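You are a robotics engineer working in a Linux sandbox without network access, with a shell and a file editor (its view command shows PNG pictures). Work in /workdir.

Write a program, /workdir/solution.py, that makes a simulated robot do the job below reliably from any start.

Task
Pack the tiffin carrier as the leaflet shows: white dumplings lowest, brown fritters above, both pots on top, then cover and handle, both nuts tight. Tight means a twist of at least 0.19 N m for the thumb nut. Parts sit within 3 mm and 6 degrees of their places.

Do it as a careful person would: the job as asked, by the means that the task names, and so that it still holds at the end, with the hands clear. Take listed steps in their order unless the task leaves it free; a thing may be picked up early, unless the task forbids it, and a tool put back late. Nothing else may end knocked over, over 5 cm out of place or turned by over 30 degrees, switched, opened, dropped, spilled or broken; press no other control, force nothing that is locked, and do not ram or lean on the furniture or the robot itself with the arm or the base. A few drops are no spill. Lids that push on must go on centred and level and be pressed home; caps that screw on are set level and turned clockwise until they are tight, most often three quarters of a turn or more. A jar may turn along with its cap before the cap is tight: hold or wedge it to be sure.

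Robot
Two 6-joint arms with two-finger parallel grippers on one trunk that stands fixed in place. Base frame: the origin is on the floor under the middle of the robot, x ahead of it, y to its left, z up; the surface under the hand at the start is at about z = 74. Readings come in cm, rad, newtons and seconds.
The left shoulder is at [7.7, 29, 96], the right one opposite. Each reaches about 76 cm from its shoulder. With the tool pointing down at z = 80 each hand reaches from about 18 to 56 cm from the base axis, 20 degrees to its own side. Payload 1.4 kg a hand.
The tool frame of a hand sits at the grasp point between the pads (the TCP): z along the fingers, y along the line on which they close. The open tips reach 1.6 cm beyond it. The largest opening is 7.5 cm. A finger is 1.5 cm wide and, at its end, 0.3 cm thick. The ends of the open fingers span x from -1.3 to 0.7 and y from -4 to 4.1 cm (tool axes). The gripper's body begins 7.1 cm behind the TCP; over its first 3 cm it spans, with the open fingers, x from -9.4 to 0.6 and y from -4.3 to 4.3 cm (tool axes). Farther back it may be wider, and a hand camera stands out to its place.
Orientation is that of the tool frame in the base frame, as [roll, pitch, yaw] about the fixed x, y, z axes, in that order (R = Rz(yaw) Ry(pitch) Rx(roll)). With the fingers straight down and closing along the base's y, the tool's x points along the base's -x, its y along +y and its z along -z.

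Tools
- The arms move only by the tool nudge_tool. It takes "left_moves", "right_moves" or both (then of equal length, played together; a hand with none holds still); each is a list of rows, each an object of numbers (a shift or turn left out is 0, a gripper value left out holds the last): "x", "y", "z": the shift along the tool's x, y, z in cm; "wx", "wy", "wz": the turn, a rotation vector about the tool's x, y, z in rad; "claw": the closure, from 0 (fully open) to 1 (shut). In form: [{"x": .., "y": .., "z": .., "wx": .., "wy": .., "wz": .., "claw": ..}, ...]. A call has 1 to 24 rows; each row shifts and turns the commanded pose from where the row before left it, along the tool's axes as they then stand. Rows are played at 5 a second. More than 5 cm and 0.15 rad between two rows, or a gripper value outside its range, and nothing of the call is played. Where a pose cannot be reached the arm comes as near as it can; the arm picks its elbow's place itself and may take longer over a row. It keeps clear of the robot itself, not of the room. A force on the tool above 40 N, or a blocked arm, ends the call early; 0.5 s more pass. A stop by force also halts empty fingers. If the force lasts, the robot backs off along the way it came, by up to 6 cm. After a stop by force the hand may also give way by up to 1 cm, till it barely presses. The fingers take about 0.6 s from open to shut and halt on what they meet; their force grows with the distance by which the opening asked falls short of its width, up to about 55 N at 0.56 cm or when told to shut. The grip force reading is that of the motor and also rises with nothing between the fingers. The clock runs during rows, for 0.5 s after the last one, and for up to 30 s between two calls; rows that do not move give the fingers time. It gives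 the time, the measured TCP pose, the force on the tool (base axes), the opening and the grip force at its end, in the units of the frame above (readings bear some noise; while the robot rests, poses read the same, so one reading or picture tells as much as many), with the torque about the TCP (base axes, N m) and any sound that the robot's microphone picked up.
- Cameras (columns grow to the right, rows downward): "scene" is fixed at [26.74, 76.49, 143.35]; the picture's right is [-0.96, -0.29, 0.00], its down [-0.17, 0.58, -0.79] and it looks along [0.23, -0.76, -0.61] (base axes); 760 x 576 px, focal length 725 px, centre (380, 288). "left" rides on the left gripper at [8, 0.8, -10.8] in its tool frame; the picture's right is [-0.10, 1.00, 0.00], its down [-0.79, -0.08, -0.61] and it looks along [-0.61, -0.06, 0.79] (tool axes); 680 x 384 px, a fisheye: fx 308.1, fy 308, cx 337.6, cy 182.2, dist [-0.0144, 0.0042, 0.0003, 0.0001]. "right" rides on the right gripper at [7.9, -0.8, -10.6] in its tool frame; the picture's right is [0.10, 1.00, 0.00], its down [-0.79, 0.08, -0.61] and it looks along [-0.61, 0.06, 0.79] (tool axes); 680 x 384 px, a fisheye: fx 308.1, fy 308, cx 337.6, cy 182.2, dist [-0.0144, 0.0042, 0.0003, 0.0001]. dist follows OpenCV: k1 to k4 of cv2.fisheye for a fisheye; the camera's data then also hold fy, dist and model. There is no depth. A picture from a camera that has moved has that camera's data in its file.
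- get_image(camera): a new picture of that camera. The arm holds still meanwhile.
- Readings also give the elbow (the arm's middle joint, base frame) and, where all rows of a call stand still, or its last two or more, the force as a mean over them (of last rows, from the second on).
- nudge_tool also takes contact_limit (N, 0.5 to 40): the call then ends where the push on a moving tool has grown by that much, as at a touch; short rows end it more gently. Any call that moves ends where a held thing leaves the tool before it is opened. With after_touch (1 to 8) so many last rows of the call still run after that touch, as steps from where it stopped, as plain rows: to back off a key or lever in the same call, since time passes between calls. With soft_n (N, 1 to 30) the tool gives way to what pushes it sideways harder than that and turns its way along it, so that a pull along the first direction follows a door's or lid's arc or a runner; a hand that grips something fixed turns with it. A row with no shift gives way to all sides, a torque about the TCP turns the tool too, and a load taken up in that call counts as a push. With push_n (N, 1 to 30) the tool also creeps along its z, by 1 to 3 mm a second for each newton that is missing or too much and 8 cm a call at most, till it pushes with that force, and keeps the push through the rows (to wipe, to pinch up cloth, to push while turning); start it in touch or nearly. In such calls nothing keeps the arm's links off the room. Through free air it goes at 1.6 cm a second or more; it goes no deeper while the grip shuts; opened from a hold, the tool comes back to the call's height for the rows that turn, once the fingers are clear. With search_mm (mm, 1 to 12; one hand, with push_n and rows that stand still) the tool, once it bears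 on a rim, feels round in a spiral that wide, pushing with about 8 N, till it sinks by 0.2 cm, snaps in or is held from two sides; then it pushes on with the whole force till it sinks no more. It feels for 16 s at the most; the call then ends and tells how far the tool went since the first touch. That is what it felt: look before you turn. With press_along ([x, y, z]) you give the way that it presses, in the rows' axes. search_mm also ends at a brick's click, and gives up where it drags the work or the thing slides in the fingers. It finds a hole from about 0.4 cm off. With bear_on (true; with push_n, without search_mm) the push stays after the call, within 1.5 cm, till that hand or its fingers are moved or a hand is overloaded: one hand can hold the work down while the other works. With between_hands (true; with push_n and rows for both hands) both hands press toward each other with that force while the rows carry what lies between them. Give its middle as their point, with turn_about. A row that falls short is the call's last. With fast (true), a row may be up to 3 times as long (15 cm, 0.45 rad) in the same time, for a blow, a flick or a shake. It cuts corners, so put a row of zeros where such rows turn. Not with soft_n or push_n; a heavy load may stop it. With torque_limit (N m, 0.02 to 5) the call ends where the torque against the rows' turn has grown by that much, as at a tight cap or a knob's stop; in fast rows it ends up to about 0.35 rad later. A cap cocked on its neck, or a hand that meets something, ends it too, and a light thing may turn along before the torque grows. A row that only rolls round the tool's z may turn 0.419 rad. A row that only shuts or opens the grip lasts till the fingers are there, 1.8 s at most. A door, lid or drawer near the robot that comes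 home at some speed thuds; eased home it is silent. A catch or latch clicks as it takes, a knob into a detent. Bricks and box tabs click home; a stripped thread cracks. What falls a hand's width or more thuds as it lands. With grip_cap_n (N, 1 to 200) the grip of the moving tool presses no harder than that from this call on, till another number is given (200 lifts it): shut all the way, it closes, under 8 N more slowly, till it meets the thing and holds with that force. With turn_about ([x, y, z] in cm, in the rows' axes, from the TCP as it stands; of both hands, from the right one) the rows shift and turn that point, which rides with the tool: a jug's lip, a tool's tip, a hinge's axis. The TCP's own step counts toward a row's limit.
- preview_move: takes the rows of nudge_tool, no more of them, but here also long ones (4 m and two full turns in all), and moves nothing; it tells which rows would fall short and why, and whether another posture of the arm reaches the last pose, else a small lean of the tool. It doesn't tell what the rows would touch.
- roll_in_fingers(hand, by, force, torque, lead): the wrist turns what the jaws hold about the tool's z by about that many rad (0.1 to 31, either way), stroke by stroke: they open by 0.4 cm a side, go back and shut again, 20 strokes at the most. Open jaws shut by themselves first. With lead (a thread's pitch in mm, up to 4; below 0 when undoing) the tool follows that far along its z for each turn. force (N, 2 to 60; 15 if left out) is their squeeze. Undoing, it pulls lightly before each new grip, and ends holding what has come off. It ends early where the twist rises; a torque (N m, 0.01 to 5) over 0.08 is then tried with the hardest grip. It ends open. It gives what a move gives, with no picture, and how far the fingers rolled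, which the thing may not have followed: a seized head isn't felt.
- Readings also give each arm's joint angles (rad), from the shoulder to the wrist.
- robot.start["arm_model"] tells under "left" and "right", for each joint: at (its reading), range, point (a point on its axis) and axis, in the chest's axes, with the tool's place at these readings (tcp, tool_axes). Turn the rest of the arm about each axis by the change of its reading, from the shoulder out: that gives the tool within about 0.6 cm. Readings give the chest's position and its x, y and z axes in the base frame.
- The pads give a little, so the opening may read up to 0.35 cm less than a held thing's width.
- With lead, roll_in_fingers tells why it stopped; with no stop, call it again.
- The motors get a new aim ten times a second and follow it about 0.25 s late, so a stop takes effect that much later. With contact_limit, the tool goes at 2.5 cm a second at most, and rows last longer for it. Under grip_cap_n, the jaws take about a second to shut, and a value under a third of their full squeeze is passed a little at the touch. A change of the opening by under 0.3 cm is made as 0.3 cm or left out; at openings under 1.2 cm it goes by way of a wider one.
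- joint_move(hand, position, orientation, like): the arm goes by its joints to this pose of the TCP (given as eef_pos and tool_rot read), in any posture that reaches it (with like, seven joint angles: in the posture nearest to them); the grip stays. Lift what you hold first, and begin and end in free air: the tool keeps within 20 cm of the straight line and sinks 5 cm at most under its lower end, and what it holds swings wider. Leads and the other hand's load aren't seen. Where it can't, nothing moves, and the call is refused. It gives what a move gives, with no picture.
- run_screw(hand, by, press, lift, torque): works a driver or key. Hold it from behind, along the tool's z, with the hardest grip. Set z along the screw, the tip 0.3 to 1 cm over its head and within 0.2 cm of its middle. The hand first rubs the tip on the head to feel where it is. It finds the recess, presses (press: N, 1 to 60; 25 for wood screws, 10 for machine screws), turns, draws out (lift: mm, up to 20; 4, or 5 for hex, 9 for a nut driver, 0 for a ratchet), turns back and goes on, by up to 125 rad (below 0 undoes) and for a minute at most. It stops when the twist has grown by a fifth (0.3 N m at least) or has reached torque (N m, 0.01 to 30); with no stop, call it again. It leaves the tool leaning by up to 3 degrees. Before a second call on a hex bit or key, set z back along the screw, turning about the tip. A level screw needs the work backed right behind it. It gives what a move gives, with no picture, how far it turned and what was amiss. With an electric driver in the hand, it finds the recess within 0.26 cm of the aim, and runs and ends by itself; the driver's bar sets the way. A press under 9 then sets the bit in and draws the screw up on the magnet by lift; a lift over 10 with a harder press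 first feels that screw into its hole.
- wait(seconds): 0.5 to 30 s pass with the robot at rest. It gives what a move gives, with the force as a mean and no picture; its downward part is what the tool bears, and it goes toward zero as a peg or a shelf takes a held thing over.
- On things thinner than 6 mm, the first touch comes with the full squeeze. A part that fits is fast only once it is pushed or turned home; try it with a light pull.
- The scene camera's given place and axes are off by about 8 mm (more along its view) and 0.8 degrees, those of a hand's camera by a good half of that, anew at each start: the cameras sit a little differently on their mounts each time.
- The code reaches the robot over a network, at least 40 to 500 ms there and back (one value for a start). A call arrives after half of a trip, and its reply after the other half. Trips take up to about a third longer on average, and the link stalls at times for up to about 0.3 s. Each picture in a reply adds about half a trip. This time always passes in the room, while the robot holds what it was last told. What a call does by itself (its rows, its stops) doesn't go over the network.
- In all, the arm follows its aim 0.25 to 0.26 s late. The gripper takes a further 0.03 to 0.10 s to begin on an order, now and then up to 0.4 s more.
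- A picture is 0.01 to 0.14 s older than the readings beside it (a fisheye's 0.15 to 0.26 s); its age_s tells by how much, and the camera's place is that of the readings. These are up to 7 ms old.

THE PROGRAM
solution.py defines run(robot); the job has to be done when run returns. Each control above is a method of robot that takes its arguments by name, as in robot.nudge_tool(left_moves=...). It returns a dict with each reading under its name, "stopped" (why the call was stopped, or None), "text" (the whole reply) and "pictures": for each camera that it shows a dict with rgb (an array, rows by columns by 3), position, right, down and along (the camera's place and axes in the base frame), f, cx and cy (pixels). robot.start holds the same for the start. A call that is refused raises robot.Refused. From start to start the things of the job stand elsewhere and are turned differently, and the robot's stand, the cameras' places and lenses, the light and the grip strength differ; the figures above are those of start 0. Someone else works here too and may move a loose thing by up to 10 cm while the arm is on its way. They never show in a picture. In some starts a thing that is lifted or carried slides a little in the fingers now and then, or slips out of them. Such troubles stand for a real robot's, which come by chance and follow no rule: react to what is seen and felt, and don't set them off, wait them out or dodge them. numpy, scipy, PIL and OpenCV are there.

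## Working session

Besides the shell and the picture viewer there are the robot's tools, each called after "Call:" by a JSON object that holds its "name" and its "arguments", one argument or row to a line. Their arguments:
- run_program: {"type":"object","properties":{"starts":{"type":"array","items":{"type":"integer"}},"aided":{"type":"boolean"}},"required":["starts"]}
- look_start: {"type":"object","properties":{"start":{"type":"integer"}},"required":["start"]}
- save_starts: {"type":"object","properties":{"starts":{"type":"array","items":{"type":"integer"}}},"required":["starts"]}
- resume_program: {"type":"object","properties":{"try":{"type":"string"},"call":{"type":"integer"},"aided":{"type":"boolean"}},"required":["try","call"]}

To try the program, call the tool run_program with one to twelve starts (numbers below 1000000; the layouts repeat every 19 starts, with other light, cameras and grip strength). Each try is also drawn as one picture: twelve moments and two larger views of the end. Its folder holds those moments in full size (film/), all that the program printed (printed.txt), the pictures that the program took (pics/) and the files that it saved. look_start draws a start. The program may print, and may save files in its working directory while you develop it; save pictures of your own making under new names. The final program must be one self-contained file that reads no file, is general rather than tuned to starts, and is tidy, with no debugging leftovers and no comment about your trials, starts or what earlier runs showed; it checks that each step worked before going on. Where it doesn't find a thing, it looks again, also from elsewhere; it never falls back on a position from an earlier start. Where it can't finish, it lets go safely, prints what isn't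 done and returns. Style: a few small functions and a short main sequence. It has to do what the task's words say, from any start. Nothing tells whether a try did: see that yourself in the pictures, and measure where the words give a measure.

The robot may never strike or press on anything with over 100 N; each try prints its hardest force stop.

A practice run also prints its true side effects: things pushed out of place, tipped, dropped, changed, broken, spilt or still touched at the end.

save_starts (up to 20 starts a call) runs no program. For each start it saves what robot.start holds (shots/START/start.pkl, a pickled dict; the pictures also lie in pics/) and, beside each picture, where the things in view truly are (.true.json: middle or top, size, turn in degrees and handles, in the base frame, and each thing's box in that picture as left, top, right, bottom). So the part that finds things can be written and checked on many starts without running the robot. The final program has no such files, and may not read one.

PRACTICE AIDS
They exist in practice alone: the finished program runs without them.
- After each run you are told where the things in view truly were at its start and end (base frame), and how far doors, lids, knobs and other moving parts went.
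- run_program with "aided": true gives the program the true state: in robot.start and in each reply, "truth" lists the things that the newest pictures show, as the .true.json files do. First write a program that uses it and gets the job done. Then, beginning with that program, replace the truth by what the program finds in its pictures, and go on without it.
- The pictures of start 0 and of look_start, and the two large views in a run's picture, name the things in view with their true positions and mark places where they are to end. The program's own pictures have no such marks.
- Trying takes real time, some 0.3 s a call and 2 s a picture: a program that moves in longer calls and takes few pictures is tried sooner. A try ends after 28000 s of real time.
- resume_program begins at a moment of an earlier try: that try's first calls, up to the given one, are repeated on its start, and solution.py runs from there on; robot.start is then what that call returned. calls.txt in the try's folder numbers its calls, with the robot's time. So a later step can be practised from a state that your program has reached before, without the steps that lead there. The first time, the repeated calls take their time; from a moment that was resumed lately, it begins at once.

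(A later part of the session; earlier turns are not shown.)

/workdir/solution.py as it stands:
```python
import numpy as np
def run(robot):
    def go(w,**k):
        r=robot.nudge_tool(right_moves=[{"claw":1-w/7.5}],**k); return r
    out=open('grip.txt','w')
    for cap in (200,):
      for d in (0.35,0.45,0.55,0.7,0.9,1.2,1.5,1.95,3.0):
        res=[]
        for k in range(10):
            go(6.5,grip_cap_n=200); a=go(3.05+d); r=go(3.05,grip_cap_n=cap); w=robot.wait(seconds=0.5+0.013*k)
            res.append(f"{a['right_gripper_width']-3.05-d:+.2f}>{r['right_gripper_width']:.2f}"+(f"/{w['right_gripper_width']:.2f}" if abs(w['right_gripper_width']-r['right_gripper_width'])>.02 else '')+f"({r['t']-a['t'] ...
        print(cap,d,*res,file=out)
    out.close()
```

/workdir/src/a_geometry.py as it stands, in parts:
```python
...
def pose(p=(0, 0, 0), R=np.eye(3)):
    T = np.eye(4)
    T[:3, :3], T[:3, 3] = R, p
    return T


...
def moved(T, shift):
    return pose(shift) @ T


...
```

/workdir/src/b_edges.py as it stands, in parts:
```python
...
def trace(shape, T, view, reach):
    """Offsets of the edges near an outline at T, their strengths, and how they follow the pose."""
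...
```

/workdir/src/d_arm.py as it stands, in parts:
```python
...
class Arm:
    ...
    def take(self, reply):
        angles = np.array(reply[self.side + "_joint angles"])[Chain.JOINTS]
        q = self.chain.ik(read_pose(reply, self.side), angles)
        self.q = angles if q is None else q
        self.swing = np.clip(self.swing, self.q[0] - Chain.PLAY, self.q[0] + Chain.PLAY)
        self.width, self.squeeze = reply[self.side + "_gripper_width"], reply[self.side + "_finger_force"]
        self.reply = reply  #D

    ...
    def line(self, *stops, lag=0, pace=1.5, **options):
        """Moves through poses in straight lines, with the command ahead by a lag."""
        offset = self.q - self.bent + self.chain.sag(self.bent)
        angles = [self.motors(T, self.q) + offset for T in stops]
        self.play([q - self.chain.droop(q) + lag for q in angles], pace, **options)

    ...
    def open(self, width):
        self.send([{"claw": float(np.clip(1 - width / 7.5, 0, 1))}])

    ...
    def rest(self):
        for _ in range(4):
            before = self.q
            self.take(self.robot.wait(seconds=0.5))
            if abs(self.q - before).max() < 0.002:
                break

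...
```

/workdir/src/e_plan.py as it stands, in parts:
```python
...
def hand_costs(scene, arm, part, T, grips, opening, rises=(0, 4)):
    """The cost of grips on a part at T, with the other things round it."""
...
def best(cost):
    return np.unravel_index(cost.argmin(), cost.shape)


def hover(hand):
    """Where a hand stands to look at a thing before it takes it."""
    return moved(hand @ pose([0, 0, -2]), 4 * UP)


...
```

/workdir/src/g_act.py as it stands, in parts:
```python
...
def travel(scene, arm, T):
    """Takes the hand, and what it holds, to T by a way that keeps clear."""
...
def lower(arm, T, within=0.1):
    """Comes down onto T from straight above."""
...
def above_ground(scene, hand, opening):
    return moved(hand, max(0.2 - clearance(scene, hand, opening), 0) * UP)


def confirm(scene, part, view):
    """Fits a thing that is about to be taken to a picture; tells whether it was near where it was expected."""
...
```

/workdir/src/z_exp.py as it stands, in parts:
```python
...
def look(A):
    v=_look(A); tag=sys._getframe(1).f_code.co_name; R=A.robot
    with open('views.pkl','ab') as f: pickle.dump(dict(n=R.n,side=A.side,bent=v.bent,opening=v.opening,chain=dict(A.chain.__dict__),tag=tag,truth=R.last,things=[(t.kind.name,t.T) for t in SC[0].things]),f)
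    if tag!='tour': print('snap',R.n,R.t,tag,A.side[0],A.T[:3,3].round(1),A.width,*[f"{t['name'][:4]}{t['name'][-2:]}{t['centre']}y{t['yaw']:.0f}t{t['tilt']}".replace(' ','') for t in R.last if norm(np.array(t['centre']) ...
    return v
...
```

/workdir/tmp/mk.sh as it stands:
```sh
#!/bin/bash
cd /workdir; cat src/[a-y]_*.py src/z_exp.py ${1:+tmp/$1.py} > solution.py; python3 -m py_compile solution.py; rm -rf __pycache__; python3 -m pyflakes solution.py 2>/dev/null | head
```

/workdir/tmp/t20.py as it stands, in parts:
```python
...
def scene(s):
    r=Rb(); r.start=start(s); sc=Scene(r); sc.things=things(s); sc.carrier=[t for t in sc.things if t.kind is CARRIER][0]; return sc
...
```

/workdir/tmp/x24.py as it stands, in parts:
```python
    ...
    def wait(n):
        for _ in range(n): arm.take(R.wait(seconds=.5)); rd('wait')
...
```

```bash
cd /workdir; cat runs/053_*/grip.txt
```

```text
200 0.35 +0.00>3.09(0.9) +0.00>3.09(1.0) +0.00>3.09(1.0) +0.00>3.09(1.0) +0.00>3.09(1.0) +0.00>3.09(1.5) +0.00>3.09(1.5) +0.00>3.09(1.0) +0.00>3.09(1.0) +0.00>3.09(1.5)
200 0.45 +0.00>3.09(1.1) +0.00>3.09(1.1) +0.00>3.09(1.2) +0.00>3.09(1.2) +0.00>3.09(1.1) +0.00>3.09(1.2) +0.00>3.09(1.0) +0.00>3.09(1.0) +0.00>3.09(1.2) +0.00>3.09(1.2)
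200 0.55 +0.00>3.09(1.1) +0.00>3.09(1.1) +0.00>3.09(1.0) +0.00>3.09(1.1) +0.00>3.09(1.1) +0.00>3.09(1.1) +0.00>3.09(1.2) +0.00>3.09(1.0) +0.00>3.09(1.0) +0.00>3.09(1.2)
200 0.7 +0.06>3.09(1.1) +0.06>3.09(1.1) +0.06>3.09(1.2) +0.06>3.09(1.2) +0.06>3.09(1.0) +0.06>3.09(1.2) +0.06>3.09(1.2) +0.06>3.09(1.1) +0.06>3.09(1.1) +0.06>3.09(1.0)
200 0.9 +0.05>3.09(1.2) +0.05>3.09(1.2) +0.05>3.09(1.2) +0.05>3.09(1.2) +0.05>3.09(1.0) +0.05>3.09(1.0) +0.05>3.09(1.2) +0.05>3.09(1.2) +0.05>3.09(1.2) +0.05>3.09(1.2)
200 1.2 +0.05>3.09(1.2) +0.05>3.09(1.2) +0.05>3.09(1.2) +0.05>3.09(1.2) +0.05>3.09(1.2) +0.05>3.09(1.2) +0.05>3.09(1.2) +0.05>3.09(1.0) +0.05>3.09(1.2) +0.05>3.09(1.2)
200 1.5 +0.06>3.09(1.2) +0.06>3.09(1.2) +0.06>3.09(1.2) +0.06>3.09(1.2) +0.06>3.09(1.2) +0.06>3.09(1.2) +0.06>3.09(1.2) +0.06>3.09(1.1) +0.06>3.09(1.2) +0.06>3.09(1.1)
200 1.95 +0.00>3.09(1.1) +0.00>3.09(1.1) +0.00>3.09(1.1) +0.00>3.09(1.2) +0.00>3.09(1.2) +0.00>3.09(1.2) +0.00>3.09(1.4) +0.00>3.09(1.1) +0.00>3.09(1.2) +0.00>3.09(1.2)
200 3.0 +0.05>3.09(1.2) +0.05>3.09(1.2) +0.05>3.09(1.2) +0.05>3.09(1.2) +0.05>3.09(1.2) +0.05>3.09(1.2) +0.05>3.09(1.2) +0.05>3.09(1.2) +0.05>3.09(1.2) +0.05>3.09(1.2)
200 0.35 -0.01>3.11(1.3) -0.01>3.11(1.4) -0.01>3.11(1.3) -0.01>3.11(0.9) -0.01>3.11(1.3) -0.01>3.11(0.9) -0.01>3.11(1.4) -0.01>3.11(1.3) -0.01>3.11(1.4) -0.01>3.11(0.8)
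200 0.45 +0.00>3.11(1.0) +0.00>3.11(0.9) +0.00>3.11(0.9) +0.00>3.11(0.8) +0.00>3.11(1.0) +0.00>3.11(1.1) +0.00>3.11(0.9) +0.00>3.11(1.1) +0.00>3.11(1.0) +0.00>3.11(1.1)
200 0.55 +0.00>3.11(1.0) +0.00>3.11(1.0) +0.00>3.11(1.1) +0.00>3.11(1.0) +0.00>3.11(1.0) +0.00>3.11(1.1) +0.00>3.11(0.9) +0.00>3.11(0.9) +0.00>3.11(1.0) +0.00>3.11(1.1)
200 0.7 +0.06>3.11(0.9) +0.06>3.11(1.1) +0.06>3.11(1.1) +0.06>3.11(1.1) +0.06>3.11(1.0) +0.06>3.11(1.0) +0.06>3.11(1.1) +0.06>3.11(0.8) +0.06>3.11(0.8) +0.06>3.11(1.0)
200 0.9 +0.04>3.11(1.1) +0.04>3.11(1.1) +0.04>3.11(1.0) +0.04>3.11(1.1) +0.04>3.11(0.9) +0.04>3.11(1.0) +0.04>3.11(1.1) +0.04>3.11(1.0) +0.04>3.11(1.1) +0.04>3.11(1.1)
200 1.2 +0.05>3.11(1.1) +0.05>3.11(1.1) +0.05>3.11(1.0) +0.05>3.11(1.1) +0.05>3.11(1.1) +0.05>3.11(1.0) +0.05>3.11(1.0) +0.05>3.11(1.0) +0.05>3.11(0.9) +0.05>3.11(1.0)
200 1.5 +0.03>3.11(1.1) +0.03>3.11(1.1) +0.03>3.11(1.1) +0.03>3.11(1.1) +0.03>3.11(1.1) +0.03>3.11(1.0) +0.03>3.11(1.1) +0.03>3.11(1.1) +0.03>3.11(1.0) +0.03>3.11(1.0)
200 1.95 +0.00>3.11(1.1) +0.00>3.11(1.0) +0.00>3.11(1.0) +0.00>3.11(1.1) +0.00>3.11(1.1) +0.00>3.11(1.0) +0.00>3.11(1.1) +0.00>3.11(1.1) +0.00>3.11(1.1) +0.00>3.11(1.0)
200 3.0 +0.04>3.11(1.1) +0.04>3.11(1.0) +0.04>3.11(1.1) +0.04>3.11(1.1) +0.04>3.11(1.0) +0.04>3.11(1.1) +0.04>3.11(1.0) +0.04>3.11(1.1) +0.04>3.11(1.1) +0.04>3.11(1.1)
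200 0.35 +0.00>3.11(1.5) +0.00>3.11(1.0) +0.00>3.11(1.0) +0.00>3.11(1.0) +0.00>3.11(1.1) +0.00>3.11(1.0) +0.00>3.11(1.5) +0.00>3.11(1.5) +0.00>3.11(1.0) +0.00>3.11(1.5)
200 0.45 +0.01>3.11(1.2) +0.01>3.11(1.0) +0.01>3.11(1.0) +0.01>3.11(1.2) +0.01>3.11(1.1) +0.01>3.11(1.0) +0.01>3.11(1.2) +0.01>3.11(1.2) +0.01>3.11(1.2) +0.01>3.11(1.4)
200 0.55 -0.01>3.11(1.0) -0.01>3.11(1.3) -0.01>3.11(1.2) -0.01>3.11(1.0) -0.01>3.11(1.2) -0.01>3.11(1.4) -0.01>3.11(1.2) -0.01>3.11(1.2) -0.01>3.11(1.3) -0.01>3.11(1.0)
200 0.7 +0.06>3.11(1.2) +0.06>3.11(1.0) +0.06>3.11(1.2) +0.06>3.11(1.2) +0.06>3.11(1.0) +0.06>3.11(1.2) +0.06>3.11(1.2) +0.06>3.11(1.2) +0.06>3.11(1.2) +0.06>3.11(1.2)
200 0.9 +0.05>3.11(1.2) +0.05>3.11(1.0) +0.05>3.11(1.0) +0.05>3.11(1.3) +0.05>3.11(1.2) +0.05>3.11(1.2) +0.05>3.11(1.2) +0.05>3.11(1.3) +0.05>3.11(1.2) +0.05>3.11(1.2)
200 1.2 +0.04>3.11(1.2) +0.04>3.11(1.2) +0.04>3.11(1.0) +0.04>3.11(1.2) +0.04>3.11(1.2) +0.04>3.11(1.2) +0.04>3.11(1.2) +0.04>3.11(1.2) +0.04>3.11(1.3) +0.04>3.11(1.2)
200 1.5 +0.04>3.11(1.2) +0.04>3.11(1.2) +0.04>3.11(1.3) +0.04>3.11(1.2) +0.04>3.11(1.2) +0.04>3.11(1.2) +0.04>3.11(1.2) +0.04>3.11(1.2) +0.04>3.11(1.0) +0.04>3.11(1.2)
200 1.95 +0.00>3.11(1.3) +0.00>3.11(1.2) +0.00>3.11(1.2) +0.00>3.11(1.2) +0.00>3.11(1.2) +0.00>3.11(1.2) +0.00>3.11(1.2) +0.00>3.11(1.2) +0.00>3.11(1.2) +0.00>3.11(1.2)
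200 3.0 +0.05>3.11(1.2) +0.05>3.11(1.2) +0.05>3.11(1.2) +0.05>3.11(1.2) +0.05>3.11(1.2) +0.05>3.11(1.3) +0.05>3.11(1.2) +0.05>3.11(1.2) +0.05>3.11(1.2) +0.05>3.11(1.2)
```

```bash
cd /workdir; grep -v "^snap\|^====\|refit\|TEXT\|^    stopped" runs/051_start21/out.txt | awk '/^BALL/{printf "\n%s %s: ",$2,$0~/\[\(/?substr($0,index($0,"[(")):""; next} /claw/{printf "| C%s %s%s %s ",$2,($0~/stopped/?"STOP ":""),$(NF-1),$NF; next} /wait/&&!w++{printf "w %s %s ",$(NF-1),$NF} /claw|lifted|down/{w=0}' | cut -c1-260; echo; cat tmp/x24.py; python3 - <<'E'
import glob,re
for r in sorted(glob.glob('/workdir/runs/052_*')):
    T={int(l.split()[1]) for l in open(r+'/out.txt') if l.startswith('   TEXT') and 'left the tool' in l}
    L=[l.split() for l in open(r+'/trace.txt')]; out=[]
    for i,l in enumerate(L):
        if 'cradle' in l[2] and 'cradle' in L[i-1][2]:
            out.append(f"{l[-2]}/{l[-1]}({float(l[1])-float(L[i-1][1]):.1f}){'S' if int(l[0]) in T else ''}{'s' if int(L[i+1][0]) in T else ''}")
    print(r[-2:],*out[:12])
E
```

```text
dumpling [(3.7, 200), (3.4, 200), (3.1, 200)]: | C3.7 3.7 0.1 | C3.4 3.4 0.7 | C3.1 STOP 2.98 3.6 w 2.98 3.1 w 2.98 3.4 | C5 4.97 0.0 
dumpling [(3.1, 200)]: | C3.1 3.1 2.1 w 3.1 2.2 w 3.1 2.2 | C5 5.0 0.0 
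dumpling [(0, 3)]: | C0 3.1 7.6 w 2.9 3.9 w 2.9 4.3 | C5 5.03 0.1 
dumpling [(0, 2)]: | C0 3.1 12.7 w 2.83 5.6 w 2.85 5.1 | C5 5.03 0.1 
fritter [(3.65, 200), (3.35, 200), (3.05, 200)]: | C3.65 3.62 0.0 | C3.35 STOP 3.35 0.3 | C3.05 2.92 4.2 w 2.92 4.3 w 2.92 4.1 | C5 5.03 0.1 
fritter [(3.1, 3)]: | C3.1 3.0 8.6 w 2.92 4.2 w 2.92 4.4 | C5 5.03 0.0 
fritter [(3.5, 200), (3.15, 200)]: | C3.5 3.52 0.2 | C3.15 STOP 3.15 1.6 w 3.15 1.7 w 3.15 1.4 | C5 4.95 0.0 
fritter [(0, 1.5)]: | C0 3.1 7.2 w 3.02 3.4 w 3.02 2.4 | C5 5.03 0.0 

RESUME='050_start21/ck1.pkl'; LAST=1
def probe(scene):
    arm=scene.right; R=arm.robot
    def rd(tag): print('   ',tag,arm.reply['t'],arm.width,arm.squeeze)
    def wait(n):
        for _ in range(n): arm.take(R.wait(seconds=.5)); rd('wait')
    def claw(w,cap): 
        r=R.nudge_tool(right_moves=[{'claw':1-w/7.5}],grip_cap_n=cap); arm.take(r); rd(f'claw {w} {cap} {r["stopped"]}')
    methods=[[(3.7,200),(3.4,200),(3.1,200)],[(3.1,200)],[(0,3)],[(0,2)],[(3.65,200),(3.35,200),(3.05,200)],[(3.1,3)],[(3.5,200),(3.15,200)],[(0,1.5)]]
    for part,m in zip(scene.on(None,DUMPLING)+scene.on(None,FRITTER),methods):
        kind=part.kind; print('BALL',kind.name,part.T[:3,3],m)
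        grip=kind.grips[best(hand_costs(scene,arm,part,part.T,kind.grips,5))]
        travel(scene,arm,hover(part.T@grip)); R.nudge_tool(right_moves=[{'claw':1/3}],grip_cap_n=200); arm.rest()
        confirm(scene,part,arm.look()); T=above_ground(scene,part.T@grip,5); lower(arm,T); rd('down')
        for w,cap in m: claw(w,cap)
        wait(3)
        try: arm.line(moved(arm.T,3*UP))
        except Trouble as e: print('   ',e)
        rd('lifted'); wait(2); arm.look()
        try: lower(arm,moved(T,.05*UP),.3)
        except Trouble as e: print('   ',e)
        rd('back'); claw(5,200); arm.line(moved(arm.T,5*UP)); arm.look()
PROBE=probe
38 2.89/3.8(1.2)S 2.92/4.4(1.3)S 3.03/2.3(1.4)S 2.92/3.3(1.2)S 3.06/2.4(1.0) 2.92/2.9(1.2)S 2.96/3.3(1.3)S 2.92/4.1(1.7)S 2.92/3.6(1.3)S
40 2.94/3.6(1.0)S 2.94/3.1(1.3)S 3.06/2.7(1.1)S 2.94/3.8(1.0)S 2.87/4.6(0.8)S 2.91/4.4(1.4)S 3.0/3.4(0.9)S 2.89/4.3(0.9)S 2.96/4.1(1.0)S
41 2.99/3.1(1.6)S 2.89/4.4(1.1)S 3.08/0.0(1.7)S 2.96/3.5(1.2)S 3.09/0.0(1.7) 3.09/0.7(5.8) 3.09/0.1(1.4) 3.15/0.0(1.9) 2.87/3.7(1.0) 3.15/0.0(1.9) 3.15/0.0(1.9)
44 3.08/2.8(1.2) 2.94/3.5(1.3)S 3.04/2.9(1.5)S 3.04/3.0(1.0)s 3.08/1.8(1.2) 2.94/3.3(1.3)S 3.01/2.6(1.4)S 3.01/2.8(1.2)S
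46 3.11/2.5(1.3) 2.94/2.8(1.0)S 2.94/3.3(1.5)S 3.08/2.3(1.1) 3.04/0.3(1.8)S 3.15/0.3(1.8) 3.11/0.0(1.8) 2.83/1.3(1.0) 3.11/0.0(1.8) 3.15/0.0(1.8) 3.11/0.1(1.8) 2.87/3.1(0.9)
47 3.08/2.2(0.8) 2.92/3.7(1.0)S 2.94/4.3(1.7)S 2.93/3.4(1.1)S 3.1/2.4(0.9) 2.99/3.1(1.1)S 2.92/4.0(1.0)S 2.93/3.5(1.1)S
48 3.07/2.2(1.1) 3.0/3.3(1.6)S 3.0/3.4(1.3)S 3.01/2.9(1.1)S 2.97/4.1(0.9)S 3.08/2.5(0.8) 2.97/3.4(1.1)S 2.95/3.0(1.1)S 3.0/0.0(1.7)S 2.84/2.0(0.8) 2.86/2.5(0.8) 3.14/1.1(1.2)
49 2.94/4.1(1.3)S 3.04/0.3(1.9)S 3.16/0.0(2.1) 3.16/0.2(2.1) 3.16/0.1(2.1) 2.85/2.1(1.2) 3.07/0.6(1.2) 3.07/0.1(2.0) 3.07/0.3(6.1)
50 3.08/2.0(1.3) 2.9/4.3(1.3)S 2.93/3.5(1.3)S 2.97/3.0(1.3)S 2.99/3.8(1.2)S 2.93/4.2(1.3)S 2.99/3.0(1.8)S 2.93/3.6(1.3)S
51 2.95/3.3(1.0)S 2.93/4.0(0.9)S 2.88/4.0(0.9)S 2.86/4.4(0.9)S 2.84/4.6(1.0)S 2.84/3.6(0.9)S 2.92/5.8(1.0)S 2.93/3.2(1.1)S 2.93/3.8(1.0)S 2.83/5.6(0.9)S 2.86/4.7(0.9)S 2.92/4.6(1.5)S
54 3.03/2.7(1.3)S 2.81/6.5(1.1)S 2.92/3.5(1.2)S 2.92/5.1(1.7)S 3.18/1.3(1.7)S 2.89/2.3(1.2)S 2.89/4.6(1.1)S 2.89/4.8(1.7)S 2.89/4.8(1.1)S 2.92/3.6(1.1)S 2.96/3.4(1.3)S 2.96/3.6(1.8)S
56 2.98/3.0(1.1)S 2.96/3.4(1.1)S 3.1/2.3(0.8) 3.0/2.9(1.1)S 3.0/3.1(1.2)S 3.04/2.6(1.2)S 3.08/1.8(0.8) 2.98/4.6(0.8)s 3.1/2.4(1.0) 3.02/3.1(1.1)S
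```

```bash
cd /workdir; grep "==== step 1 " runs/052_start51/out.txt; cat > tmp/x25.py <<'E'
RESUME='052_start51/ck1.pkl'; LAST=1
def probe(scene):
    arm=scene.right; R=arm.robot; dice=np.random.default_rng(1)
    def claw(w,cap=200,**k): 
        t=arm.reply['t']; r=R.nudge_tool(right_moves=[{'claw':1-w/7.5,**k}],grip_cap_n=cap); arm.take(r)
        if r['stopped']: arm.aimed=arm.q
        return f"{arm.width}/{arm.squeeze}({r['t']-t:.1f}){'S' if r['stopped'] else ''}"
    methods={'direct3.2':[(3.2,)],'via3.6':[(3.6,),(3.2,)],'via4.0':[(4.0,),(3.2,)],'direct3.1':[(3.1,)],'cap10':[(3.2,10)],'cap30':[(3.2,30)]}
    parts=scene.on(None,DUMPLING)[:3]+scene.on(None,FRITTER)[:3]
    for part,(name,m) in zip(parts,methods.items()):
        kind=part.kind; print('BALL',kind.name,part.T[:3,3],name)
        grip=kind.grips[best(hand_costs(scene,arm,part,part.T,kind.grips,5))]
        travel(scene,arm,hover(part.T@grip)); claw(5); arm.rest()
        confirm(scene,part,arm.look()); T=above_ground(scene,part.T@grip,5); lower(arm,T); out=[]
        for k in range(20):
            for a in m: s=claw(*a)
            w=arm.width; arm.take(R.wait(seconds=.5))
            try: arm.line(moved(T,.2*UP))
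            except Trouble: s+='s'
            out.append(s+(f'>{arm.width}/{arm.squeeze}' if abs(w-arm.width)>.03 else ''))
            try: arm.line(T)
            except Trouble: pass
            claw(5); arm.line(T@pose([0,dice.uniform(-.35,.35),0]))
        print('RES',*out)
        arm.line(moved(arm.T,5*UP)); arm.look()
PROBE=probe
E
bash tmp/mk.sh x25
```

```text
==== step 1 done, call 107 t 169.9 cpu 41 wall 357
```

Call:
{"name": "resume_program", "arguments": {
  "try": "052_start51",
  "call": 107,
  "aided": true
}}

```text
start 51: the program ran to its end; ended at 998 s after 866 calls; force stops 0; side effects: carrier dumpling broken; carrier dumpling broken; picture: runs/054_start51/film.png
truly, at the start (base frame, cm): tiffin carrier middle [54.5, -7.7, 82.5], turned -90.0 degrees; four-well tier middle [58.1, 31.0, 77.5], turned -50.0 degrees; rice dumpling middle [38.9, 7.4, 76.4], turned 12.0 degrees; rice dumpling middle [39.5, 1.9, 76.4], turned 163.0 degrees; rice dumpling middle [38.4, -8.6, 76.4], turned -21.0 degrees; rice dumpling middle [38.7, -14.2, 76.4], turned -90.0 degrees; four-well tier middle [38.1, 31.0, 77.5], turned -93.0 degrees; unniyappam fritter middle [31.2, 5.1, 76.4], turned 92.0 degrees; unniyappam fritter middle [32.3, -1.4, 76.4], turned -90.0 degrees; unniyappam fritter middle [29.3, -8.1, 76.4], turned 123.0 degrees; unniyappam fritter middle [31.1, -14.4, 76.4], turned 165.0 degrees; two-well tier middle [54.0, -43.2, 77.5], turned -82.0 degrees; chutney pot middle [60.9, 9.6, 76.5], turned -91.0 degrees; chutney pot middle [33.1, 17.9, 77.0], turned -96.0 degrees; carrier cover middle [33.5, -37.9, 76.4], turned 179.0 degrees; carrying handle middle [49.7, -24.2, 78.0], turned -3.0 degrees
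truly, at the end (base frame, cm): tiffin carrier middle [54.5, -7.7, 82.5], turned -90.0 degrees; four-well tier middle [58.1, 31.0, 77.5], turned -50.0 degrees; rice dumpling middle [38.9, 7.4, 76.4], turned 13.0 degrees; rice dumpling middle [39.5, 1.9, 76.4], turned 169.0 degrees; rice dumpling middle [38.5, -8.7, 76.4], turned -26.0 degrees; rice dumpling middle [38.7, -14.5, 76.4], turned -86.0 degrees; four-well tier middle [38.1, 31.0, 77.5], turned -93.0 degrees; unniyappam fritter middle [31.3, 5.0, 76.4], turned 92.0 degrees; unniyappam fritter middle [32.1, -1.8, 76.4], turned -90.0 degrees; unniyappam fritter middle [28.0, -9.6, 75.7], turned 105.0 degrees; unniyappam fritter middle [31.0, -15.5, 76.4], turned 159.0 degrees; two-well tier middle [54.0, -43.2, 77.5], turned -82.0 degrees; chutney pot middle [60.9, 9.6, 76.5], turned -91.0 degrees; chutney pot middle [33.1, 17.9, 77.0], turned -96.0 degrees; carrier cover middle [33.5, -37.9, 76.4], turned 179.0 degrees; carrying handle middle [49.7, -24.2, 78.0], turned -3.0 degrees
0 troubles; The carrier is packed.
```

```bash
cd /workdir; grep "^BALL\|^RES\|Trouble\|Error" runs/054_*/out.txt
```

```text
BALL dumpling [ 38.55 -13.56  74.68] direct3.2
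RES 3.13/1.4(1.1)S 3.11/1.8(1.1)S 3.08/2.8(1.1)S 3.2/1.9(1.1)S 3.11/2.2(1.0)S 3.13/1.2(1.0)S 3.06/2.4(1.1)S 3.19/1.4(1.1)S 3.04/2.2(1.1) 3.13/1.8(1.0)S 3.13/1.6(1.1)S 3.04/2.7(1.0)S 3.19/1.8(1.0)S 3.2/1.2(1.1)S 3.11/2.0(1.0)S 3.08/2.0(1.1)S 3.19/1.7(1.1)S 3.1/1.9(1.1)S 3.11/2.1(1.1)S 3.13/1.6(1.0)S
BALL dumpling [38.16 -8.03 74.72] via3.6
RES 3.11/1.5(0.9)S 3.11/1.9(0.9)S 3.13/2.2(0.9)S 3.06/2.1(0.9)S 3.19/1.4(0.8) 3.11/2.1(1.3) 3.11/2.1(0.8) 3.08/2.3(0.9)S 3.2/1.6(0.9)S 3.04/2.1(0.8) 3.19/2.1(1.3) 3.2/1.4(1.0)S 3.11/1.3(0.9)S 3.11/1.7(0.9)S 3.06/2.0(1.0)S 3.19/1.4(1.0)S 3.1/1.1(0.8) 2.79/8.9(1.0)S>3.26/0.6 3.26/0.1(1.3) 3.26/0.0(1.3)
BALL dumpling [39.32  2.47 74.69] via4.0
RES 3.08/2.0(1.0)S 3.06/2.1(1.4)S 3.19/1.7(1.0)S 3.13/1.7(0.9)S 3.06/2.3(0.9)S 3.19/1.7(1.0)S 3.04/1.8(0.8) 3.19/1.1(1.0)S 3.2/1.6(1.2)S 3.08/2.4(0.9)S 3.2/1.5(1.1)S 3.01/7.7(0.9)S>3.17/0.3 3.17/0.1(1.0) 3.17/0.0(1.1) 3.17/0.1(1.0) 3.17/0.1(0.8) 3.17/0.4(0.9) 3.17/0.1(0.9) 3.17/0.0(1.1) 3.17/0.1(1.0)
BALL fritter [32.09 -0.76 74.59] direct3.1
RES 2.93/3.4(1.1)S 3.1/2.8(1.1)S 2.93/3.1(0.9)S 2.95/3.3(1.0)S 3.1/2.4(1.1)S 2.95/3.6(0.9)S 3.1/2.4(1.1)S 2.95/3.5(0.9)S 3.1/2.4(1.1)S 2.99/3.0(1.0)S 2.97/3.3(0.9)S 2.93/3.8(0.9)S 2.99/3.1(1.6)S 2.95/3.3(1.0)S 3.1/2.9(1.1)S 3.01/3.0(1.0)S 2.93/3.8(1.5)S 2.95/3.6(1.0)S 2.93/4.1(1.0) 2.99/2.8(1.0)S
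BALL fritter [ 31.04 -13.89  74.57] cap10
RES 3.17/1.8(2.0) 3.17/1.5(1.9) 3.2/1.5(2.4)S 3.19/2.4(2.0)S 3.17/1.3(2.0) 3.15/1.7(2.0) 3.17/1.1(2.0)S 3.15/1.5(1.9)S 3.19/1.3(1.6)s 3.13/1.5(2.0) 3.17/1.8(2.1)S 3.19/1.2(2.1)S 3.11/1.7(2.0) 3.15/0.9(2.0)S 3.17/0.6(2.0)S 3.1/1.4(1.9) 3.11/0.7(2.3) 3.28/0.2(1.8) 3.15/0.4(1.8) 3.13/0.0(1.8)
BALL fritter [29.12 -7.6  74.64] cap30
RES 3.19/1.1(1.5)Ss 3.02/2.2(1.5)S 3.1/2.9(1.5)S 3.08/1.8(1.5)S 3.06/2.8(2.1)S 3.26/0.1(1.3) 3.19/0.0(1.2) 3.22/0.1(1.2) 3.22/0.1(1.2) 3.22/0.1(1.4) 3.24/0.1(1.1) 3.24/0.0(1.2) 3.24/0.2(1.2) 3.24/0.0(1.4) 3.24/0.1(1.4) 3.17/0.0(1.4) 3.17/0.1(1.3) 3.2/0.2(1.4) 3.22/0.0(1.4) 3.22/0.0(1.4)
```

```bash
cd /workdir; grep -A1 "^DUMPLING" old/src050/e_plan.py; python3 - <<'E'
import glob,re
for r in sorted(glob.glob('/workdir/runs/050_*')+glob.glob('/workdir/runs/048_*')):
    T={int(l.split()[1]) for l in open(r+'/out.txt') if l.startswith('   TEXT') and 'left the tool' in l}
    L=[l.split() for l in open(r+'/trace.txt')]; out=[]
    for i,l in enumerate(L):
        if 'shut/pick' in l[2] and 2.62<float(l[-2])<3.6 and float(l[-1])<20:
            out.append(f"{l[-2]}/{l[-1]}{'S' if int(l[0]) in T else ''}>{L[i+1][-2]}{'s' if int(L[i+1][0]) in T else ''}>{L[i+2][-2]}")
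    print(r[-2:],*out[:9])
E
```

```text
DUMPLING = Kind("dumpling", 4, ball_outline, (1.75, 3.3), (), 0.02, round_grips(0.85), 3.2, 3,
                spot=(1.3, (-0.02, 0.03), (0.08, 0.14)))
t0
t1
10 2.89/6.4>2.85s>3.55 3.03/4.2>3.0>3.0 3.0/3.4>3.0>3.0 3.15/8.5>2.92>2.92 3.0/3.6>2.96>2.96 3.03/6.8>2.96>2.96 3.03/8.9>2.92>2.92 3.07/8.0>3.0>3.0 3.15/1.9>2.81s>3.66
11
12 3.1/5.0>3.06>3.06 2.86/4.4>2.88>2.88 2.95/3.9>2.95>2.95 3.17/14.5>2.86>2.86
16 3.1/10.6>2.88>2.88 2.92/4.5>2.92>2.92 3.06/11.1>2.92>2.92 2.94/4.7>2.92>2.92 3.06/3.7>3.04>3.04 3.08/9.0>2.98>2.98 3.08/4.5>3.08>3.08
t2 2.74/6.3S>7.46>7.46 3.04/10.7>2.9>2.9 3.14/2.1>2.81s>7.46 3.0/3.4>3.0>3.0 3.07/2.9>3.04>3.04 3.04/4.1>3.04>3.04 3.07/6.8>3.0>3.0
t3 2.93/4.2>2.93>2.93 3.08/6.5>3.0>3.0 3.12/4.6>3.08>3.08 3.31/1.7>2.89>2.89 3.15/4.1>3.12>3.12 2.89/7.6>2.85s>5.21 3.12/8.8>3.0>7.49 3.08/7.9>2.96>2.96 3.08/11.8>2.93>2.93
t5 2.81/5.9S>2.57>2.57 2.92/4.3>2.89>7.49 3.0/8.5>2.92>2.92 3.0/3.5>2.96>2.96 2.92/5.1>2.92>2.92 3.2/9.1>2.96>2.96 3.16/9.1>2.96>2.96 3.0/5.7>2.96>2.96 3.04/9.8>2.92>2.92
t6 2.95/3.6>2.92>2.92 2.99/8.1>2.92>2.92 3.2/8.5>2.99>2.99 3.1/4.3>3.06>3.06 3.02/10.2>2.92>2.92 3.02/9.4>2.92>2.92 2.99/3.5>2.99>2.99 3.1/8.9>2.92>2.92
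t8 3.13/5.2>3.07>3.07 2.9/4.9>2.9>2.9 3.07/8.1>2.96>2.96 3.16/2.3>2.84s>7.45 3.02/6.2>2.96>2.96 3.02/3.7>2.99>2.99 3.16/1.9>2.84s>7.45 2.93/4.3>2.9>7.45
t9 3.15/1.6>2.82s>7.5 3.06/8.1>2.97>2.97 3.12/2.1>2.79s>7.5 3.15/1.6>2.85s>7.5 2.91/5.1>2.91>2.91 3.0/9.2>2.91>2.91 2.97/3.9>2.97>2.97 3.06/11.0>2.94>2.94 2.94/6.1>2.91>2.91
19 3.04/9.8>2.91>2.91 3.07/10.7>2.91>2.91 3.02/8.7>2.91>2.91 3.04/9.9>2.91>2.91 2.99/4.2>2.99>2.99 3.07/8.8>2.89>2.89 2.91/4.8>2.91>2.91 2.99/5.9>2.94>2.94 3.02/3.4>2.99>2.99
20 3.13/8.4>2.92>2.92 3.06/7.1>2.99>2.99 3.1/4.7>3.06>3.06 2.92/4.0>2.92>2.92 3.02/10.3>2.88>2.88 2.92/8.0>2.84s>2.84 3.13/1.9>3.13>3.13 2.99/3.7>2.95>2.95 3.02/11.2>2.88>2.88
21 3.17/2.9>2.88s>2.65
23 3.11/5.0>3.07>3.07 3.02/3.4>3.02>3.02 3.02/9.9>2.92>2.92 2.92/5.0>2.92>2.92 3.07/2.7>3.04>3.04 3.13/12.0>2.88>2.88 3.07/4.4>3.04>3.04 3.04/11.2>2.92>2.92 3.04/6.5>2.98>2.98
24 2.95/4.3>2.92>2.92 2.95/4.9>2.92>2.92 2.88/8.0>2.81s>2.84 3.06/6.4>2.99>2.99 2.99/7.6>2.92>2.92 3.1/9.5>2.88>2.88 2.99/8.8>2.92>2.92 2.95/5.0>2.92>2.92 2.99/8.7>2.92>2.92
25 3.17/1.7>2.83s>2.83 3.06/11.7>2.92>2.92 3.08/10.7>2.92>2.92 2.97/7.1>2.9>2.9 3.1/11.6>2.78s>2.78 3.04/9.9>2.9>2.9 3.06/5.8>2.99>2.99 3.17/2.0>2.83s>3.63 2.85/1.5S>7.5>7.5
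26 3.1/9.8>2.88>2.88 2.95/7.3>2.92>2.88 2.92/5.7>2.92>2.92 3.17/1.2>2.84s>2.84 2.99/7.8>2.92>2.92 2.95/5.5>2.92>2.92 2.95/5.9>2.92>2.92 3.17/1.2>2.7s>2.7 2.88/4.1>2.88>2.88
32 2.88/4.1>2.88>2.88 2.96/6.9>2.88>2.88 3.04/2.8>3.04>3.04 3.0/11.0>2.88>2.88 3.04/4.3>3.04>3.04 2.96/7.3>2.92>2.92 3.0/4.9>2.96>2.96 2.88/11.8>2.88s>2.88
33 3.18/1.1>2.8s>2.8 3.08/7.2>2.97>2.97 3.04/5.6>2.97>2.97 3.15/2.2>2.83s>2.83 3.01/9.3>2.9>2.9 3.04/5.6>2.97>2.97 3.04/6.4>2.97>2.97 2.9/4.9>2.9>2.9 3.15/9.4>2.9>2.9
34 3.18/2.0>2.88>2.88 3.06/4.1>3.04>3.04 3.0/7.7>2.92>2.92 2.96/7.6>2.88>2.88 3.04/13.4>2.88>2.88 2.98/9.8>2.88>2.88 3.08/4.5>3.04>3.04 3.1/9.4>2.98>2.98 3.0/5.3>2.96>2.96
36 3.13/9.8>2.91>2.91 3.1/4.3>3.07>3.07 3.01/6.0>2.98>2.98 3.01/9.6>2.91>2.91 3.07/11.0>2.91>2.91 3.04/5.8>2.98>2.98 3.13/2.1>3.13>3.13 3.01/6.3>2.98>2.98
37 3.02/9.2>2.9>2.9 3.02/9.0>2.92>2.92 3.0/6.8>2.92>2.92 3.02/8.7>2.92>2.92 3.35/1.5>2.9>2.9 3.1/8.1>3.0>3.0 3.08/4.1>3.05>3.05 3.05/4.0>3.02>3.02 3.08/7.4>3.0>3.0
```

```bash
cd /workdir; wc -l src/*.py; cat src/d_arm.py; cat tmp/x25.py; cat tmp/mk.sh
```

```text
   254 src/a_geometry.py
   220 src/b_edges.py
   116 src/c_calib.py
   162 src/d_arm.py
   285 src/e_plan.py
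   180 src/f_find.py
   424 src/g_act.py
   216 src/h_pack.py
   197 src/i_nuts.py
    67 src/m_main.py
    72 src/z_exp.py
  2193 total


# ---------------------------------------------------------------- moving an arm

HEEL = np.array([-7, 0, -16, 1])    # the back of the wrist in the tool frame


class Trouble(Exception):
    """A step did not work; it may be tried again."""


def between(A, B, share):
    return A @ step(twist(inv(A) @ B) * share)


class Arm:
    """An arm that is moved by the true pose of its grasp point."""

    def __init__(self, robot, side):
        self.robot, self.side, self.chain = robot, side, Chain(robot.start, side)
        self.swing = self.chain.at[0]
        self.alarms = 0     # how many more reports of a lost thing may be false
        self.take(robot.start)
        self.aimed, self.balks = self.q, []     # its command, and where its wrist was when it fell short

    def take(self, reply):
        angles = np.array(reply[self.side + "_joint angles"])[Chain.JOINTS]
        q = self.chain.ik(read_pose(reply, self.side), angles)
        self.q = angles if q is None else q
        self.swing = np.clip(self.swing, self.q[0] - Chain.PLAY, self.q[0] + Chain.PLAY)
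        self.width, self.squeeze = reply[self.side + "_gripper_width"], reply[self.side + "_finger_force"]
        self.reply = reply  #D

    @property
    def bent(self):
        return np.r_[self.swing, (self.q + self.chain.sag(self.q))[1:]]

    @property
    def T(self):
        return self.chain.hand(self.bent)

    @property
    def lag(self):
        """How far the motors trail their command, by friction or by what the hand touches."""
        return self.aimed + self.chain.droop(self.q) - self.q

    def heading(self, p):
        return bearing(p - self.chain.base)

    def at(self, p, lean, turn=0, roll=0):
        return pose(p, aim(self.heading(p) + turn, lean, roll))

    def motors(self, T, near=None):
        """The motor angles for a pose, which is drawn in if it lies just beyond the arm's reach."""
        for back in (0, 0.4, 0.8, 1.4, 2, 3, 4.5):
            q = self.chain.motors(moved(T, -back * toward(self.heading(T[:3, 3]))), near)
            if q is not None:
                return q
        raise Trouble(f"the {self.side} arm does not reach {T[:3, 3].round(1)}")

    def send(self, rows, **options):
        """Plays rows, and tells whether all were played: the robot may take a soft thing's yielding for its loss."""
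        reply = self.robot.nudge_tool(**{self.side + "_moves": rows}, **options)
        self.take(reply)
        if reply["stopped"]:
            self.aimed = self.q
            if "left the tool" in reply["stopped"] and self.alarms and (self.squeeze > 0.8 or "claw" in rows[0]):
                self.alarms -= 1
                return False
            raise Trouble(reply["stopped"])
        if "out of reach" in reply["text"]:
            self.aimed = self.q - self.chain.droop(self.q)
            self.balks.append(self.T @ HEEL)
            self.anchor()
            raise Trouble(f"the {self.side} arm fell short")
        return True

    def play(self, angles, pace, **options):
        """Commands motor angles one after the other, with straight rows between them."""
        command, rows = self.chain.fk(self.aimed), []
        for A, B in zip([self.aimed] + angles, angles):
            A, B = self.chain.fk(A), self.chain.fk(B)
            way = twist(inv(A) @ B)
            n = int(max(norm(way[:3]) / pace, norm(way[3:]) / 0.14)) + 1
            for k in range(1, n + 1):
                row = twist(inv(command) @ between(A, B, k / n))
                row = np.r_[row[:3].round(2), row[3:].round(4)]
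                command = command @ step(row)
                rows.append(dict(zip(("x", "y", "z", "wx", "wy", "wz"), row.tolist())))
        self.aimed = angles[-1]
        for k in range(0, len(rows), 24):
            if not self.send(rows[k:k + 24], **options):
                return self.play(angles[norm(np.array(angles) - self.q).argmin():], pace, **options)

    def go(self, T, pace=4.5):
        """Swings to a pose by the joints, eased in and out."""
        q = self.motors(T)
        fine = np.linspace(self.aimed, q - self.chain.droop(q), 13)
        poses = [self.chain.fk(q) for q in fine]
        steps = np.array([twist(inv(A) @ B) for A, B in zip(poses, poses[1:])])
        way = np.r_[0, np.cumsum(np.maximum(norm(steps[:, :3]) / pace, norm(steps[:, 3:]) / 0.135) + 1e-6)]
        shares = np.linspace(0, 1, int(1.35 * way[-1]) + 4)[1:]
        shares = way[-1] * (0.4 * shares + 0.3 * (1 - np.cos(np.pi * shares)))
        self.play(list(np.array([np.interp(shares, way, q) for q in fine.T]).T), 4.8)

    def anchor(self):
        """Gives the command once more as a whole pose, since rows only add to it and their errors pile up."""
        T = self.chain.fk(self.aimed)
        with suppress(self.robot.Refused):
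            self.take(self.robot.joint_move(hand=self.side, position=T[:3, 3].tolist(),
                                            orientation=Rotation.from_matrix(T[:3, :3]).as_euler("xyz").tolist(),
                                            like=np.insert(self.aimed, 2, 0).tolist()))

    def line(self, *stops, lag=0, pace=1.5, **options):
        """Moves through poses in straight lines, with the command ahead by a lag."""
        offset = self.q - self.bent + self.chain.sag(self.bent)
        angles = [self.motors(T, self.q) + offset for T in stops]
        self.play([q - self.chain.droop(q) + lag for q in angles], pace, **options)

    def settle(self, T, within=0.08, tries=5, play=0.15):
        """Works off what friction leaves between the hand and T; the height may be off by some play."""
        for _ in range(tries):
            goal = moved(T, UP * np.clip(self.T[2, 3] - T[2, 3], -play, play))
            miss = twist(inv(self.T) @ goal)
            if max(norm(miss[:3]), 8 * norm(miss[3:])) < within:
                break
            self.line(goal, lag=np.clip(self.lag, -0.025, 0.025))

    def bear(self, mass, centre=np.zeros(3)):
        """Takes up a load, or gives it off, where the hand is."""
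        change, self.chain.mass, self.chain.centre = abs(mass - self.chain.mass), mass, centre
        if change > 0.03:
            self.play([self.q - self.chain.droop(self.q)], 0.8)

    def push(self, force):
        """The lag with which the hand presses straight down on its load."""
        return self.chain.droop(self.q, force / 9.81)

    def open(self, width):
        self.send([{"claw": float(np.clip(1 - width / 7.5, 0, 1))}])

    def shut(self, force):
        self.alarms = 0
        self.send([{"claw": 1.0}], grip_cap_n=force)

    def cradle(self, width):
        """Closes on a soft thing to a set opening, so that its own spring holds it."""
        self.alarms = 4
        for opening in (width + 0.55, width):
            self.send([{"claw": 1 - opening / 7.5}], grip_cap_n=200)

    def rest(self):
        for _ in range(4):
            before = self.q
            self.take(self.robot.wait(seconds=0.5))
            if abs(self.q - before).max() < 0.002:
                break

    def look(self):
        self.rest()
        picture = self.robot.get_image(camera=self.side)["pictures"][self.side]
        return View(picture, self.chain, self.bent, self.width)
RESUME='052_start51/ck1.pkl'; LAST=1
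def probe(scene):
    arm=scene.right; R=arm.robot; dice=np.random.default_rng(1)
    def claw(w,cap=200,**k): 
        t=arm.reply['t']; r=R.nudge_tool(right_moves=[{'claw':1-w/7.5,**k}],grip_cap_n=cap); arm.take(r)
        if r['stopped']: arm.aimed=arm.q
        return f"{arm.width}/{arm.squeeze}({r['t']-t:.1f}){'S' if r['stopped'] else ''}"
    methods={'direct3.2':[(3.2,)],'via3.6':[(3.6,),(3.2,)],'via4.0':[(4.0,),(3.2,)],'direct3.1':[(3.1,)],'cap10':[(3.2,10)],'cap30':[(3.2,30)]}
    parts=scene.on(None,DUMPLING)[:3]+scene.on(None,FRITTER)[:3]
    for part,(name,m) in zip(parts,methods.items()):
        kind=part.kind; print('BALL',kind.name,part.T[:3,3],name)
        grip=kind.grips[best(hand_costs(scene,arm,part,part.T,kind.grips,5))]
        travel(scene,arm,hover(part.T@grip)); claw(5); arm.rest()
        confirm(scene,part,arm.look()); T=above_ground(scene,part.T@grip,5); lower(arm,T); out=[]
        for k in range(20):
            for a in m: s=claw(*a)
            w=arm.width; arm.take(R.wait(seconds=.5))
            try: arm.line(moved(T,.2*UP))
            except Trouble: s+='s'
            out.append(s+(f'>{arm.width}/{arm.squeeze}' if abs(w-arm.width)>.03 else ''))
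            try: arm.line(T)
            except Trouble: pass
            claw(5); arm.line(T@pose([0,dice.uniform(-.35,.35),0]))
        print('RES',*out)
        arm.line(moved(arm.T,5*UP)); arm.look()
PROBE=probe
#!/bin/bash
cd /workdir; cat src/[a-y]_*.py src/z_exp.py ${1:+tmp/$1.py} > solution.py; python3 -m py_compile solution.py; rm -rf __pycache__; python3 -m pyflakes solution.py 2>/dev/null | head
```

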